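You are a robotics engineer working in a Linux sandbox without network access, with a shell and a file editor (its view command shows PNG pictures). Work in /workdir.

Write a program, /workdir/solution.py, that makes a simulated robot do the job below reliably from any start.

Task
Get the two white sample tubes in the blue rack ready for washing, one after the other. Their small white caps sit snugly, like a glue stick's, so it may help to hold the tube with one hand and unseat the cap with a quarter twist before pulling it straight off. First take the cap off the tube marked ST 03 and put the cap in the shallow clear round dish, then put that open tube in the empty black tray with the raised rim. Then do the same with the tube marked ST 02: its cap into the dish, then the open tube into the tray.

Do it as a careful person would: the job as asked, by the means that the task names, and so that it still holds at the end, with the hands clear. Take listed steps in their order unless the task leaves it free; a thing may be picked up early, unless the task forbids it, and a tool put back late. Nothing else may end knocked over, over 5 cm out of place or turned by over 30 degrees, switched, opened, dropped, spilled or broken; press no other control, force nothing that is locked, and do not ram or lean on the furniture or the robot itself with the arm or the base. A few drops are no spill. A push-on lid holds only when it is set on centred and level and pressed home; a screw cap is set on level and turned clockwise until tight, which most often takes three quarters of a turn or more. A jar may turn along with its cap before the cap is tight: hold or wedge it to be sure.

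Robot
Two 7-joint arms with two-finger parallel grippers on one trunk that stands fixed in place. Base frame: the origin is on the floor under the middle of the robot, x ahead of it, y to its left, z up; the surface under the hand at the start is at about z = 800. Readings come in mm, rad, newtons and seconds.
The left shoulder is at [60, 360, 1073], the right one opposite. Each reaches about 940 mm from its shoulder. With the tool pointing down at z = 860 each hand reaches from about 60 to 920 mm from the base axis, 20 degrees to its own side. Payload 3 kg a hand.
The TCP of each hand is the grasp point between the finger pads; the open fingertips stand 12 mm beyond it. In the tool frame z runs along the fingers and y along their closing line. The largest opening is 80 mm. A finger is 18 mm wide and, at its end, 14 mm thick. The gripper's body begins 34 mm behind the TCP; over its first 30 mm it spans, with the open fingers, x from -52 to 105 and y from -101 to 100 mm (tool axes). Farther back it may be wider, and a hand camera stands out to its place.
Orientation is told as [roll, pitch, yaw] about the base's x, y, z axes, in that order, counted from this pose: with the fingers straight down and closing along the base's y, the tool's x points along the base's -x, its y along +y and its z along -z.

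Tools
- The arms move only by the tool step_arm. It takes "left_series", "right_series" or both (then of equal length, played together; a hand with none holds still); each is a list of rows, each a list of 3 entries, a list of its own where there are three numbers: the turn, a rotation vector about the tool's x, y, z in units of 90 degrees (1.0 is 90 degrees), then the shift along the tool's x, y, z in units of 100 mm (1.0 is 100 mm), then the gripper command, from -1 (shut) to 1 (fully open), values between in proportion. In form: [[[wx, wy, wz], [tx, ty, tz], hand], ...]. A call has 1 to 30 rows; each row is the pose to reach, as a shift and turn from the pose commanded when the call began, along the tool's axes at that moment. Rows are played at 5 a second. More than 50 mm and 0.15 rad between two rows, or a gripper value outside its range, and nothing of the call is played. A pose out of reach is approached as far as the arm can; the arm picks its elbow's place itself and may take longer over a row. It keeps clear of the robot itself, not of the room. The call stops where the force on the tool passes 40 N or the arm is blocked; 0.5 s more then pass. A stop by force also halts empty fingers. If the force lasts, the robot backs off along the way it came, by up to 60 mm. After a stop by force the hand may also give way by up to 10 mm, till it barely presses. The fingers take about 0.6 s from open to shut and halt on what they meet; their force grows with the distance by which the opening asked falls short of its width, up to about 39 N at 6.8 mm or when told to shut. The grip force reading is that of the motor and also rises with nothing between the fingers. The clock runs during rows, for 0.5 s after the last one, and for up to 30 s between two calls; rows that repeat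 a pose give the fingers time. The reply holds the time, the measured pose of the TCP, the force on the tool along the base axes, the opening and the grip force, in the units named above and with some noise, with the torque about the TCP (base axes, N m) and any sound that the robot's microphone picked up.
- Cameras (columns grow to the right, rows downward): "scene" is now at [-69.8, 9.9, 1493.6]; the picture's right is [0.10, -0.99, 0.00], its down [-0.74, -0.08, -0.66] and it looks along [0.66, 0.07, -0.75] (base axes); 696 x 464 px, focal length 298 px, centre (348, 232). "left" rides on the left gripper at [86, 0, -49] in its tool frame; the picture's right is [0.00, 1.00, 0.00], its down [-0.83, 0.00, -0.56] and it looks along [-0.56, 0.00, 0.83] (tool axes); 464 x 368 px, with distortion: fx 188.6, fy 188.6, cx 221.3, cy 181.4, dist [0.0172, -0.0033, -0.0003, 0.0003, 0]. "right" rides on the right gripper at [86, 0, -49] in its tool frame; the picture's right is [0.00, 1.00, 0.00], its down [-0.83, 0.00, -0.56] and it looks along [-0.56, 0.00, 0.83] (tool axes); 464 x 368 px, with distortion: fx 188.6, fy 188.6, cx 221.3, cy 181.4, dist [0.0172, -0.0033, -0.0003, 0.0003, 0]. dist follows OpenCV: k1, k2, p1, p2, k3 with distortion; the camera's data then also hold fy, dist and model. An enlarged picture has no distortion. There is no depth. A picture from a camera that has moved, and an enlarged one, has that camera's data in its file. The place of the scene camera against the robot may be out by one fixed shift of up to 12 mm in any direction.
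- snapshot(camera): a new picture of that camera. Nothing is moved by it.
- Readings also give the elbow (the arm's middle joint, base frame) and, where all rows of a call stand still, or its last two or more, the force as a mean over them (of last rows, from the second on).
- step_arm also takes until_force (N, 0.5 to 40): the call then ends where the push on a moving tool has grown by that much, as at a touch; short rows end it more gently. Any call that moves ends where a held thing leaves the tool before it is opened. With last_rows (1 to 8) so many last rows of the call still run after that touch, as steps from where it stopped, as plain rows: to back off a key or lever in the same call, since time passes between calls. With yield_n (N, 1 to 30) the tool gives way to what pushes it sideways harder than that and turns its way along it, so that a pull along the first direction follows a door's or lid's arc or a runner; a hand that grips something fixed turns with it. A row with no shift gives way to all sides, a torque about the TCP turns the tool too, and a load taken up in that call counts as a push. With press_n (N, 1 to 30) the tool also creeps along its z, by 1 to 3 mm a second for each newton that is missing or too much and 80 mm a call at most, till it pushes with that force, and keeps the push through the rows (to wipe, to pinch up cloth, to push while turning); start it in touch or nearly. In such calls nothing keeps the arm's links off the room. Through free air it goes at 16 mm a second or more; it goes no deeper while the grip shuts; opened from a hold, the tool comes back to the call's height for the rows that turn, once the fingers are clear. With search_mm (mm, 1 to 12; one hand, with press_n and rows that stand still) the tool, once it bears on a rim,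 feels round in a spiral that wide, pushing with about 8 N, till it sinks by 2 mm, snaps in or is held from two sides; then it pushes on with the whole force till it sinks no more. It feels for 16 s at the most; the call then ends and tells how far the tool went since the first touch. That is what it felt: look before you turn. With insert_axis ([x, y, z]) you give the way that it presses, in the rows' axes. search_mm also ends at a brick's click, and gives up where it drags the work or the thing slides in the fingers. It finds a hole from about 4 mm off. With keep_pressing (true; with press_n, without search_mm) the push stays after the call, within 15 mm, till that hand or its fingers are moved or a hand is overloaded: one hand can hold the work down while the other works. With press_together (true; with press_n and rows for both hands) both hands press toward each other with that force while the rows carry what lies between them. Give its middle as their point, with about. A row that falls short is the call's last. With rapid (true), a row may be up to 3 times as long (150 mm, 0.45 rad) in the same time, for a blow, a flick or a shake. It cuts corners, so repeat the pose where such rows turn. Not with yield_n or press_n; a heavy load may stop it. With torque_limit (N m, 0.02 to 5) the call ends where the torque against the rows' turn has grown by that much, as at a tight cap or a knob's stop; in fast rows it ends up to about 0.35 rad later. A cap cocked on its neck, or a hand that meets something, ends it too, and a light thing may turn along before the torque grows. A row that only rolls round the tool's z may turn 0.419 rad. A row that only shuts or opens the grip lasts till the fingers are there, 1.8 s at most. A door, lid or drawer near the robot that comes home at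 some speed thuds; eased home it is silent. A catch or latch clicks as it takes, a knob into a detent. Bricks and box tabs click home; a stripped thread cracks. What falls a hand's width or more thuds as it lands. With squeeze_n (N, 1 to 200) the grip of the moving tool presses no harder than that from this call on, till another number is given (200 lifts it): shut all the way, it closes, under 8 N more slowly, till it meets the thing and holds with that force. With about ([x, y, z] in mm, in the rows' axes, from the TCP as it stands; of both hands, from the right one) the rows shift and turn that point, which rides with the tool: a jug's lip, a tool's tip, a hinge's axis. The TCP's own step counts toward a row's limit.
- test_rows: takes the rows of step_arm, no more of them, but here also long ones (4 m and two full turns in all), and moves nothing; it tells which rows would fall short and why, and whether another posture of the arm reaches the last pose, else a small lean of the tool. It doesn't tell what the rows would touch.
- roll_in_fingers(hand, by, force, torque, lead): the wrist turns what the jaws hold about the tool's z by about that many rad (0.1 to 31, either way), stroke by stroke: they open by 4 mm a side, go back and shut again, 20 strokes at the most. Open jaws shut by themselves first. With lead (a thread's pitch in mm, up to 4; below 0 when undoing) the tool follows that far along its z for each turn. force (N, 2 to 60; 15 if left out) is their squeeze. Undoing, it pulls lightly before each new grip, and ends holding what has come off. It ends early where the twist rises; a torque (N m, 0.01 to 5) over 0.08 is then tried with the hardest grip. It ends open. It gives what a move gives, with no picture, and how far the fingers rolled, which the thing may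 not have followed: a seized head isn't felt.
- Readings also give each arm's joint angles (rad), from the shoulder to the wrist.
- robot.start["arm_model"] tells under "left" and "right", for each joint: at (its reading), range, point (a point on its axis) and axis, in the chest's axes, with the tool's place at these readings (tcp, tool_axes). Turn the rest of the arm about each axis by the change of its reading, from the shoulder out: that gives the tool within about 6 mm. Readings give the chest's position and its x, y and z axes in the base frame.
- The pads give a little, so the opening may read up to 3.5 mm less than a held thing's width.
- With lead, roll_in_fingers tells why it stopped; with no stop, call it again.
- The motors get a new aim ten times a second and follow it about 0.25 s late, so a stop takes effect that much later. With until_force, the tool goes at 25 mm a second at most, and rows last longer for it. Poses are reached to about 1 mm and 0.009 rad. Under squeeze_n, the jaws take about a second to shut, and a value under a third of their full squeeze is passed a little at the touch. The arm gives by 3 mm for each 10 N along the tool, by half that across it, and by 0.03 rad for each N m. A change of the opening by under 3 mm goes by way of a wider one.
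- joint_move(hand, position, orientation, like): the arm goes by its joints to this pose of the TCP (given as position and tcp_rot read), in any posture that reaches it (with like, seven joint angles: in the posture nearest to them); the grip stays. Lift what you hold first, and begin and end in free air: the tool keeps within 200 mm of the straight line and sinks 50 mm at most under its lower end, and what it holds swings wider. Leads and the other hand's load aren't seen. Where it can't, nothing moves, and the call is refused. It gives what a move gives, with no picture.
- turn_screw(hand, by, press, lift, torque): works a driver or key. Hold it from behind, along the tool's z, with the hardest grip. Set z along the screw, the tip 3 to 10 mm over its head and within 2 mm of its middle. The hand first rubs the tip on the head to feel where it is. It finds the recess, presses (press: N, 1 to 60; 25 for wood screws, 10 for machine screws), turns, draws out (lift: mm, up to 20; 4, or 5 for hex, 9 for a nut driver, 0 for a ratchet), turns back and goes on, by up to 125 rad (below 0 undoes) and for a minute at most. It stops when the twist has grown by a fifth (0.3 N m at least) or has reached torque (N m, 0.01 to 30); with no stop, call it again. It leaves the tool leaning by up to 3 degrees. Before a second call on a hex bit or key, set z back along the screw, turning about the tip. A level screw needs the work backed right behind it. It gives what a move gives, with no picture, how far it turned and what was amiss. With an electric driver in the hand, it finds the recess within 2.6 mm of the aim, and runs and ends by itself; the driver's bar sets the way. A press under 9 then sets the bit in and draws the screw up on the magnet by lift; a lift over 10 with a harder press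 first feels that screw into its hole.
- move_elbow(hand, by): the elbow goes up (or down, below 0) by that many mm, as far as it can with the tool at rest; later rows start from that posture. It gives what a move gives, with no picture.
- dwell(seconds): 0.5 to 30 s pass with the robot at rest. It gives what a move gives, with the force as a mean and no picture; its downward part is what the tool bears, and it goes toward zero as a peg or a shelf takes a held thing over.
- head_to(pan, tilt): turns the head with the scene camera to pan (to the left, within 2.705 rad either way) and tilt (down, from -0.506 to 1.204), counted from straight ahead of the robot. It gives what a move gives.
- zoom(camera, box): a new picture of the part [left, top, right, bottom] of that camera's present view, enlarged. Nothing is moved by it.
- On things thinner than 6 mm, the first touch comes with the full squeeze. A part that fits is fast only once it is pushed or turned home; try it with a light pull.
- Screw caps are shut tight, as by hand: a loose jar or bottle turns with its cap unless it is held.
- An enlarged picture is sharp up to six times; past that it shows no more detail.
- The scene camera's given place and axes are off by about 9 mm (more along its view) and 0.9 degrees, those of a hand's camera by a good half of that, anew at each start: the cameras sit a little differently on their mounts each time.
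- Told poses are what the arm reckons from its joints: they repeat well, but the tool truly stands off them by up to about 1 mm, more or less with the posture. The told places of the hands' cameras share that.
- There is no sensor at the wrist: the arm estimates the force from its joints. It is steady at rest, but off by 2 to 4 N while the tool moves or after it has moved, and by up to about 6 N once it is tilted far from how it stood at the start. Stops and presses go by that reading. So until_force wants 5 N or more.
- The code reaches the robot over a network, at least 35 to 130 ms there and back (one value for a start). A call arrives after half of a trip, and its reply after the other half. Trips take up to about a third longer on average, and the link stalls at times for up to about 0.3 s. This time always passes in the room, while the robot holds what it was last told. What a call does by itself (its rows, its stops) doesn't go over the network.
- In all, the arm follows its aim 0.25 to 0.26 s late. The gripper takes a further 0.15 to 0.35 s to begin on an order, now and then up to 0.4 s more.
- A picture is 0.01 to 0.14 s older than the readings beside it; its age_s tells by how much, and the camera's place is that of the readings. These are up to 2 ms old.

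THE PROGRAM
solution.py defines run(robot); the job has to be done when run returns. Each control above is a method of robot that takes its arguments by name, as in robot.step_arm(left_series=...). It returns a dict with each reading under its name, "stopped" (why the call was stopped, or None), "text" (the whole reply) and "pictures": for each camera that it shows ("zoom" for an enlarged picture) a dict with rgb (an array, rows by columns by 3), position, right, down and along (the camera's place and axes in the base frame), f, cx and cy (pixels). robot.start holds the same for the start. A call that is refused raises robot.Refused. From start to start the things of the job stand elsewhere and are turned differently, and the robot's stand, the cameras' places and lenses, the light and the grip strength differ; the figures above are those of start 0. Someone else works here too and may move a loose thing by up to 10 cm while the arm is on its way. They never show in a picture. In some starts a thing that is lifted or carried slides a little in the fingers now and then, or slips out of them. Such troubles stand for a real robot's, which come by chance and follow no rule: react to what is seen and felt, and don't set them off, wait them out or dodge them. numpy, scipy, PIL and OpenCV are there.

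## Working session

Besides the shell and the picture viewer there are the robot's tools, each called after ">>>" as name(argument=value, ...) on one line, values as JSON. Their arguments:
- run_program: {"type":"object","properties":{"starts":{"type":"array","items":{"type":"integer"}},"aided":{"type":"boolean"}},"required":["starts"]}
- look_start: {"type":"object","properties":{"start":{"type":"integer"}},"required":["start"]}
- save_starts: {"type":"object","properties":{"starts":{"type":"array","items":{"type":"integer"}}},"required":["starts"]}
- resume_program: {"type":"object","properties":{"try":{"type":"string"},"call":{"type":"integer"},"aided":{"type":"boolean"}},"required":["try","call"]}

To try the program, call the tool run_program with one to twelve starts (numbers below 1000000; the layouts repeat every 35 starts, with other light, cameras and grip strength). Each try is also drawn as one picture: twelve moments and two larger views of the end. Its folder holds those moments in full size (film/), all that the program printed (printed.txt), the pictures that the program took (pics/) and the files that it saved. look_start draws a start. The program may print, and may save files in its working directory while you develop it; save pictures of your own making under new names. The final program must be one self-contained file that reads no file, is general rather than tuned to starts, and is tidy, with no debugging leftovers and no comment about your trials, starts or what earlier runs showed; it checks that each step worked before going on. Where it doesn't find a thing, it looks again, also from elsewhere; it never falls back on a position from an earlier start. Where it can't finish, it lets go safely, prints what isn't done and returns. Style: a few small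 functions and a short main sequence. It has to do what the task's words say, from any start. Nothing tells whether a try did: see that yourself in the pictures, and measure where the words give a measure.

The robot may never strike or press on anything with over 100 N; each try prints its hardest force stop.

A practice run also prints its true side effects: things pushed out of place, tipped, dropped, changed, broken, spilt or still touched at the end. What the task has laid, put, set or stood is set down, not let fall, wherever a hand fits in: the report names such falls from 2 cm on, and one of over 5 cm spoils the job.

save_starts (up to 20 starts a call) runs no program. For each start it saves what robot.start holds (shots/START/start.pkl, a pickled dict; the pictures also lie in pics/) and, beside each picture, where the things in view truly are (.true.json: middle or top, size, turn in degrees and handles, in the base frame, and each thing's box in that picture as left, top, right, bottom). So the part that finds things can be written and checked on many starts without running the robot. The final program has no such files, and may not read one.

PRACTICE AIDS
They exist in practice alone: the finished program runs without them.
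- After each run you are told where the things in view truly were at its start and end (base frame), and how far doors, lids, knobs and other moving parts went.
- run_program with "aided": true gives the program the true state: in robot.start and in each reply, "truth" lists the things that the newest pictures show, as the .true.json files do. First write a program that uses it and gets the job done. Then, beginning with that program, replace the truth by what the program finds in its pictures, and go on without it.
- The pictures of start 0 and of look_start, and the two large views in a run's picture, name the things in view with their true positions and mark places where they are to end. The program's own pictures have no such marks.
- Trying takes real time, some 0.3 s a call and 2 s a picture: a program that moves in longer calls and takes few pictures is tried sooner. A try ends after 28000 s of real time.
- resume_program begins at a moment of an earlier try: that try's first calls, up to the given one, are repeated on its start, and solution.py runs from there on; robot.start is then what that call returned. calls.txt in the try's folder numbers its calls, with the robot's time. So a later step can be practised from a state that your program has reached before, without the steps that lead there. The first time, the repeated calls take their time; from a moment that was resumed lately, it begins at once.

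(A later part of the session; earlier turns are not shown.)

```bash
cd /workdir; python3 ev.py 016
```

```text
== runs/016_start1
   (tube [734 -164 903] -105 0) (dish [629 -284 807] 113 0) (tube [734 -98 903] -80 0) (tray [509 359 812] -111 0) ( cap [734 -164 995] -105 0)
== runs/016_start2
   (tube [734 -164 903] -105 0) (dish [498 -226 807] 131 0) (tube [734 -98 903] -80 0) ( cap [734 -164 995] -105 0)
== runs/016_start3
  ! right pull t 38.7 [633.7, -164.6, 1013.8] None ['heard:pop']
  pull -27.9 ('22.3', '29.0')
  ! right pull t 130.8 [636.6, -96.5, 1021.6] None ['heard:pop']
  pull -30.0 ('21.6', '29.1')
  slide 10 19 left jump t 175.3 [476.1, 416.1, 1039.5]
   DONE left move t 185.7 [469.8, 400.2, 1180.0]
   (tube [403 421 817] -20 94) (dish [445 -443 807] 46 0) (tube [468 398 817] -21 94) (tray [439 408 812] 161 0) ( cap [461 -437 812] -135 0) ( cap [429 -443 812] -89 0)
== runs/016_start5
  ! right pull t 42.8 [683.6, -214.2, 1020.6] None ['heard:pop']
  pull -28.5 ('21.4', '26.6')
  ! left jump t 91.7 [461.7, 0.5, 1040.0] None ['heard:thud']
  ! right pull t 141.0 [687.3, -149.6, 1019.9] None ['heard:pop']
  pull -28.7 ('21.4', '26.7')
   DONE left move t 199.8 [468.6, 399.0, 1180.3]
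   (tube [466 -20 817] 10 94) (dish [693 -343 807] -117 0) (tube [530 -10 817] 9 94) ( cap [485 -289 811] -164 90)
== runs/016_start6
  ! right pull t 38.8 [683.2, -164.0, 1017.2] None ['heard:pop']
  pull -28.4 ('22.2', '27.1')
  ! right pull t 129.7 [684.1, -98.5, 1019.0] None ['heard:pop']
  pull -26.8 ('21.4', '27.5')
  ! right move t 156.2 [480.2, -399.8, 1219.6] None ['heard:thud, thud']
   DONE left move t 185.4 [470.1, 400.2, 1179.7]
   (tube [496 44 817] 3 94) (dish [699 -279 807] 153 0) (tube [559 47 817] 1 94) ( cap [597 -332 808] -92 0)
== runs/016_start13
   (tube [684 -114 903] -105 0) (dish [512 -37 807] -63 0) (tube [684 -48 903] -80 0) ( cap [684 -114 995] -105 0) (tray [472 215 812] 53 0)
== runs/016_start14
  ! right pull t 41.7 [633.9, -113.2, 1021.4] None ['heard:pop']
  pull -27.2 ('21.2', '37.7')
  ! right pull t 137.9 [635.8, -47.8, 1019.1] None ['heard:pop']
  pull -29.7 ('21.6', '37.8')
  ! right move t 166.2 [478.8, -400.0, 1218.4] None ['heard:thud']
   DONE left move t 195.3 [470.8, 398.8, 1180.4]
   (tube [417 448 817] -77 94) (dish [696 -238 807] -161 0) (tube [428 379 817] -82 94) (tray [423 411 812] 99 0)
== runs/016_start17
  ! right pull t 41.4 [634.1, -113.6, 1025.4] None ['heard:pop']
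  pull -29.7 ('21.2', '45.0')
  moved rack [630. -15. 819.] [631. -19. 819.] at right move t 42.5 [633.6, -114.4, 1068.7]
  ! right pull t 132.6 [637.0, -50.5, 1018.1] None ['heard:pop']
  pull -27.7 ('21.4', '45.1')
   DONE left move t 187.9 [470.3, 400.6, 1179.8]
   (tube [399 344 817] -68 94) (dish [474 26 807] -136 0) (tube [422 284 817] -69 94) (tray [410 315 812] -68 0)
== runs/016_start19
  ! right pull t 40.4 [736.4, -213.2, 1032.8] None ['heard:pop']
  pull -27.7 ('22.3', '21.8')
  slide 12 16 right move t 41.2 [731.7, -215.1, 1059.5]
  ! right pull t 128.6 [735.1, -148.9, 1021.5] None ['heard:pop']
  pull -29.3 ('23.2', '22.1')
   DONE left move t 183.3 [470.1, 399.3, 1181.1]
   (tube [496 66 817] 11 94) (dish [577 -338 807] 16 0) (tube [568 81 817] 10 94) ( cap [563 -334 812] -90 0) ( cap [590 -331 812] -134 0)
== runs/016_start21
  ! right pull t 39.6 [683.5, -164.2, 1021.8] None ['heard:pop']
  pull -31.3 ('23.0', '44.3')
  ! right pull t 129.9 [686.0, -98.9, 1017.6] None ['heard:pop']
  pull -29.1 ('22.5', '43.8')
  ! right move t 152.7 [420.9, -248.4, 816.7] stopped in row 17 (right hand): the force on the tool passed its limit at 40 N (the readings are from after the stop); the commanded pose is now the measured one ['stops so far:1, the hardest at 40 N'
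   DONE left move t 188.7 [471.8, 399.7, 1180.4]
   (tube [427 26 817] 22 94) (dish [435 -248 807] -25 0) (tube [486 50 817] 18 94) ( cap [450 -248 812] -134 0) ( cap [420 -245 812] -91 0)
```

```bash
cd /workdir && ls && cat motion0.py && cat aided2.py
```

```text
aided1.py
aided2.py
ev.py
f.sh
kin.py
lg.sh
mont.py
motion0.py
pathchk.py
pics
runs
sh.py
shots
solution.py
start0
summ.py
v
import builtins
_f=open('log.txt','w')
def print(*a): builtins.print(*a,file=_f,flush=True)
import numpy as np, pickle
from scipy.spatial.transform import Rotation as Rot
DOWN=np.diag([-1.,1.,-1.])
UP=np.array([0,0,1.])
def down(yaw): return Rot.from_euler('z',yaw).as_matrix()@DOWN
def side(yaw,pitch=0):
    z=np.array([np.cos(yaw)*np.cos(pitch),np.sin(yaw)*np.cos(pitch),-np.sin(pitch)])
    y=np.array([np.sin(yaw),-np.cos(yaw),0]);return np.c_[np.cross(y,z),y,z]
class Arm:
    def __init__(s,robot,name):
        s.robot=robot;s.name=name;s.state=robot.start;s.grip=1.0
    def note(s,r,tag=''):
        s.state=r
        n=s.name
        print(n,tag,'t',r['t'],r[n+'_position'],r[n+'_tcp_rot'],'F',r['left_force'],r['right_force'],'T',r[n+'_wrist_torque'],'w',r[n+'_grip_width'],r[n+'_finger_force'],'q',r[n+'_joint angles'],r['stopped'],[k+':'+str(v) for k,v in r.items() if not k.startswith(('left_','right_','chest','head','left j','right j')) and k not in('t','text','stopped','truth','pictures')])
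        return r
    @property
    def pos(s): return np.array(s.state[s.name+'_position'])
    @property
    def axes(s): return Rot.from_euler('xyz',s.state[s.name+'_tcp_rot']).as_matrix()@DOWN
    def play(s,rows,tag='',**k):
        return s.note(s.robot.step_arm(**{s.name+'_series':rows},**k),tag)
    def move(s,pos,axes=None,step=40,turn=.12,**k):
        axes=s.axes if axes is None else axes
        while True:
            A=s.axes;d=A.T@(np.array(pos)-s.pos);w=Rot.from_matrix(A.T@axes).as_rotvec()
            n=int(max(1,np.ceil(np.linalg.norm(d)/step),np.ceil(np.linalg.norm(w)/turn)))
            rows=[[(w*i/n/(np.pi/2)).tolist(),(d*i/n/100).tolist(),s.grip] for i in range(1,min(n,30)+1)]
            r=s.play(rows,'move',**k)
            if n<=30 or r['stopped']: return r
    def fingers(s,w,**k):
        s.grip=w/40-1
        return s.play([[[0,0,0],[0,0,0],s.grip]]*2,'fingers',**k)
    def jump(s,pos,axes,like=None):
        k={} if like is None else {'like':list(like)}
        return s.note(s.robot.joint_move(hand=s.name,position=[float(v) for v in pos],orientation=Rot.from_matrix(axes@DOWN).as_euler('xyz').tolist(),**k),'jump')

def things(r,name): return [t for t in r.get('truth',[]) if t['name']==name and 'centre' in t]
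def show(r):
    print('    L',r.get('left_position'),r.get('left_grip_width'),*[(t['name'][-4:],t['centre'],t['yaw'],t['tilt']) for t in r.get('truth',[]) if t['name'] in('sample tube','tube cap','petri dish','black tube tray','blue tube rack') and 'centre' in t])
    return r
import builtins
_f=open('log.txt','w')
def print(*a): builtins.print(*a,file=_f,flush=True)
import numpy as np, pickle
from scipy.spatial.transform import Rotation as Rot
DOWN=np.diag([-1.,1.,-1.])
UP=np.array([0,0,1.])
def down(yaw): return Rot.from_euler('z',yaw).as_matrix()@DOWN
def side(yaw,pitch=0):
    z=np.array([np.cos(yaw)*np.cos(pitch),np.sin(yaw)*np.cos(pitch),-np.sin(pitch)])
    y=np.array([np.sin(yaw),-np.cos(yaw),0]);return np.c_[np.cross(y,z),y,z]
class Arm:
    def __init__(s,robot,name):
        s.robot=robot;s.name=name;s.state=robot.start;s.grip=1.0
    def note(s,r,tag=''):
        s.state=r
        n=s.name
        print(n,tag,'t',r['t'],r[n+'_position'],r[n+'_tcp_rot'],'F',r['left_force'],r['right_force'],'T',r[n+'_wrist_torque'],'w',r[n+'_grip_width'],r[n+'_finger_force'],'q',r[n+'_joint angles'],r['stopped'],[k+':'+str(v) for k,v in r.items() if not k.startswith(('left_','right_','chest','head','left j','right j')) and k not in('t','text','stopped','truth','pictures')])
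        return r
    @property
    def pos(s): return np.array(s.state[s.name+'_position'])
    @property
    def axes(s): return Rot.from_euler('xyz',s.state[s.name+'_tcp_rot']).as_matrix()@DOWN
    def play(s,rows,tag='',**k):
        return s.note(s.robot.step_arm(**{s.name+'_series':rows},**k),tag)
    def move(s,pos,axes=None,step=40,turn=.12,**k):
        axes=s.axes if axes is None else axes
        while True:
            A=s.axes;d=A.T@(np.array(pos)-s.pos);w=Rot.from_matrix(A.T@axes).as_rotvec()
            n=int(max(1,np.ceil(np.linalg.norm(d)/step),np.ceil(np.linalg.norm(w)/turn)))
            rows=[[(w*i/n/(np.pi/2)).tolist(),(d*i/n/100).tolist(),s.grip] for i in range(1,min(n,30)+1)]
            r=s.play(rows,'move',**k)
            if n<=30 or r['stopped']: return r
    def fingers(s,w,**k):
        s.grip=w/40-1
        return s.play([[[0,0,0],[0,0,0],s.grip]]*2,'fingers',**k)
    def jump(s,pos,axes,like=None):
        k={} if like is None else {'like':list(like)}
        return s.note(s.robot.joint_move(hand=s.name,position=[float(v) for v in pos],orientation=Rot.from_matrix(axes@DOWN).as_euler('xyz').tolist(),**k),'jump')

def things(r,name): return [t for t in r.get('truth',[]) if t['name']==name and 'centre' in t]
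def show(r):
    print('    L',r.get('left_position'),r.get('left_grip_width'),*[(t['name'][-4:],t['centre'],t['yaw'],t['tilt']) for t in r.get('truth',[]) if t['name'] in('sample tube','tube cap','petri dish','black tube tray','blue tube rack') and 'centre' in t])
    return r
SHOTS=[]
def run(robot):
    try: job(robot)
    finally: pickle.dump(SHOTS,open('shots.pkl','wb'))
def clear(spot,yaw,obs):
    B=down(yaw);c=1e3
    for o in obs:
        x,y,_=B.T@np.r_[(o-spot)[:2],0]
        c=min(c,np.hypot(max(abs(x)-45,0),max(abs(y)-102,0)),np.hypot(max(abs(x-55)-55,0),max(abs(y)-25,0)))
    return c-11
def job(robot):
    L=Arm(robot,'left');R=Arm(robot,'right')
    known={}
    def snap(cam,tag,box=None):
        r=robot.zoom(camera=cam,box=box) if box else robot.snapshot(camera=cam)
        a=L if cam=='left' else R
        SHOTS.append(dict(tag=tag,cam=cam,pic=list(r['pictures'].values())[0],truth=r['truth'],pos=a.pos,axes=a.axes))
        for n in ('petri dish','black tube tray'):
            if things(r,n): known[n]=things(r,n)[0]
        print('snap',tag);return show(r)
    def near(r,name,p): return min([np.array(t['centre']) for t in things(r,name)],key=lambda q:np.linalg.norm(q-p))
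    HOME=[470,400,1180]
    L.move(HOME,down(0));R.move([480,-400,1220],down(0))
    robot.head_to(pan=-0.05,tilt=0.85)
    r=snap('scene','over')
    snap('scene','tile',[330,130,580,297]);snap('scene','tile',[150,130,400,297])
    caps=sorted([np.array(t['centre']) for t in things(r,'tube cap')],key=lambda c:c[1])
    m=(caps[0]+caps[1])/2
    for k,c in enumerate(caps):
        for yaw in (-.9,.9):
            R.move([m[0]-45*np.cos(yaw),m[1]-45*np.sin(yaw),1075],down(yaw))
            r=snap('right','measure',[111,75,331,249])
        c=near(r,'tube cap',c)
        R.move([c[0]+20,c[1]-100,1130],down(0.8))
        A=side(0,.04)
        stage=np.array([c[0]-170,c[1]+130,1010])
        def front(g):
            L.jump(stage,side(0,0.5),[.9,.1,-.1,2.3,-1.7,.8,-.9])
            L.fingers(50)
            L.move([g[0]-125,g[1],920],side(0))
        front(c)
        r=snap('left','pre');snap('left','prez',[91,0,351,206])
        c=near(r,'tube cap',c)
        g=np.array([c[0]-3.5,c[1],892])
        show(L.move(g,A,step=15))
        snap('left','at')
        show(L.fingers(0))
        R.fingers(50)
        lean=Rot.from_euler('x',0.21).as_matrix()
        R.move([c[0],c[1],1050],down(0.3)@lean)
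        R.move([c[0],c[1],989.5],down(0.3)@lean,step=12)
        show(R.fingers(0))
        u=R.axes.T@UP
        show(R.play([[(u*j/15).tolist(),[0,0,0],-1] for j in range(1,17)],'twist'))
        u=R.axes.T@UP
        R.play([[[0,0,0],(u*.02*j).tolist(),-1] for j in range(1,11)],'pull')
        for i in range(8):
            R.play([[[0,0,0],(u*.01*j).tolist(),-1] for j in range(1,4)],'pull')
            if R.state['right_force'][2]>-6: break
        show(R.move([c[0],c[1],1070]))
        snap('right','held');snap('left','opened')
        if R.state['right_grip_width']<15: print('FAIL uncap');snap('scene','lost');return
        L.state=R.state
        L.fingers(50)
        L.move([g[0]-125,g[1],920],side(0),step=25)
        snap('left','open tube')
        show(R.move([c[0]-20,c[1]-130,1070],down(0.8)))
        L.move(stage,side(0,.5));show(L.jump(HOME,down(-1.5),[-.1,-.3,0,2.1,0,1.3,-1.6]))
        snap('scene','over2')
        obs=caps[k:]
        for rep in range(3):
            d=np.array(known['petri dish']['centre'])
            yaw=max(np.linspace(-1.2,1.6,29),key=lambda y:min(clear(d,y,obs),35)-abs(y))
            B=down(yaw);spot=d+B[:,0]*(-14 if k==0 else 14)
            R.move([*R.pos[:2],1070])
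            show(R.move([spot[0],spot[1],1070],B))
            snap('right','dish');snap('right','dishz',[111,20,331,194])
            if np.linalg.norm(d-known['petri dish']['centre'])>5: print('MOVED dish high');continue
            show(R.move([spot[0],spot[1],900],B))
            snap('right','dish low')
            if np.linalg.norm(d-known['petri dish']['centre'])>5: print('MOVED dish low');continue
            break
        if R.state['right_grip_width']<15: print('FAIL cap lost');snap('scene','lost');return
        show(R.move([spot[0],spot[1],815],B,step=5,until_force=8))
        snap('right','dish at')
        show(R.fingers(31))
        R.move([spot[0],spot[1],900],B)
        snap('right','dish after')
        R.move([spot[0],spot[1],1080],B)
        R.move([480,-400,1220],down(0))
        front(c)
        r=snap('left','pre2')
        t=near(r,'sample tube',g);g=np.array([t[0]-3.5,t[1],913])
        L.move(g,side(0),step=15)
        show(L.fingers(0))
        show(L.move(g+[0,0,75],step=15))
        snap('left','lifted')
        show(L.move(g+[-110,0,85]))
        show(L.move(stage,side(0,.5)))
        for rep in range(3):
            T=known['black tube tray'];p=np.array(T['centre'])
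            az=np.arctan2(p[1]-360,p[0]-60)
            lo=az-3.3
            yaw=lo+(np.radians(T['yaw']+90)-lo)%np.pi
            B=down(yaw)
            sg=np.sign(B[:,1]@(p-m))*(1 if k==0 else -1)
            v=p+B[:,1]*sg*33+B[:,0]*20
            show(L.jump([v[0],v[1],1040],B,[-az,-.1,0,2.2,0,1,yaw-az]))
            snap('left','tray');snap('scene','tray scene')
            if np.linalg.norm(p-known['black tube tray']['centre'])>5: print('MOVED tray high');continue
            B=down(yaw)@Rot.from_euler('y',-0.045).as_matrix()
            spot=p+B[:,1]*sg*33
            L.move([spot[0],spot[1],920],B)
            r=snap('left','tray low')
            if np.linalg.norm(p-known['black tube tray']['centre'])>5: print('MOVED tray low');L.move([*L.pos[:2],1040]);continue
            break
        if L.state['left_grip_width']<10: print('FAIL tube lost');L.move(HOME);snap('scene','lost');return
        spot=spot+L.pos-near(r,'sample tube',L.pos)
        L.move([spot[0],spot[1],860],B)
        show(L.move([spot[0],spot[1],817],B,step=4,until_force=6))
        snap('left','tray at')
        show(L.fingers(32))
        show(L.move([spot[0],spot[1],1040],B))
        snap('left','tray after')
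        L.move(HOME)
    snap('scene','end')
    print('DONE')
```

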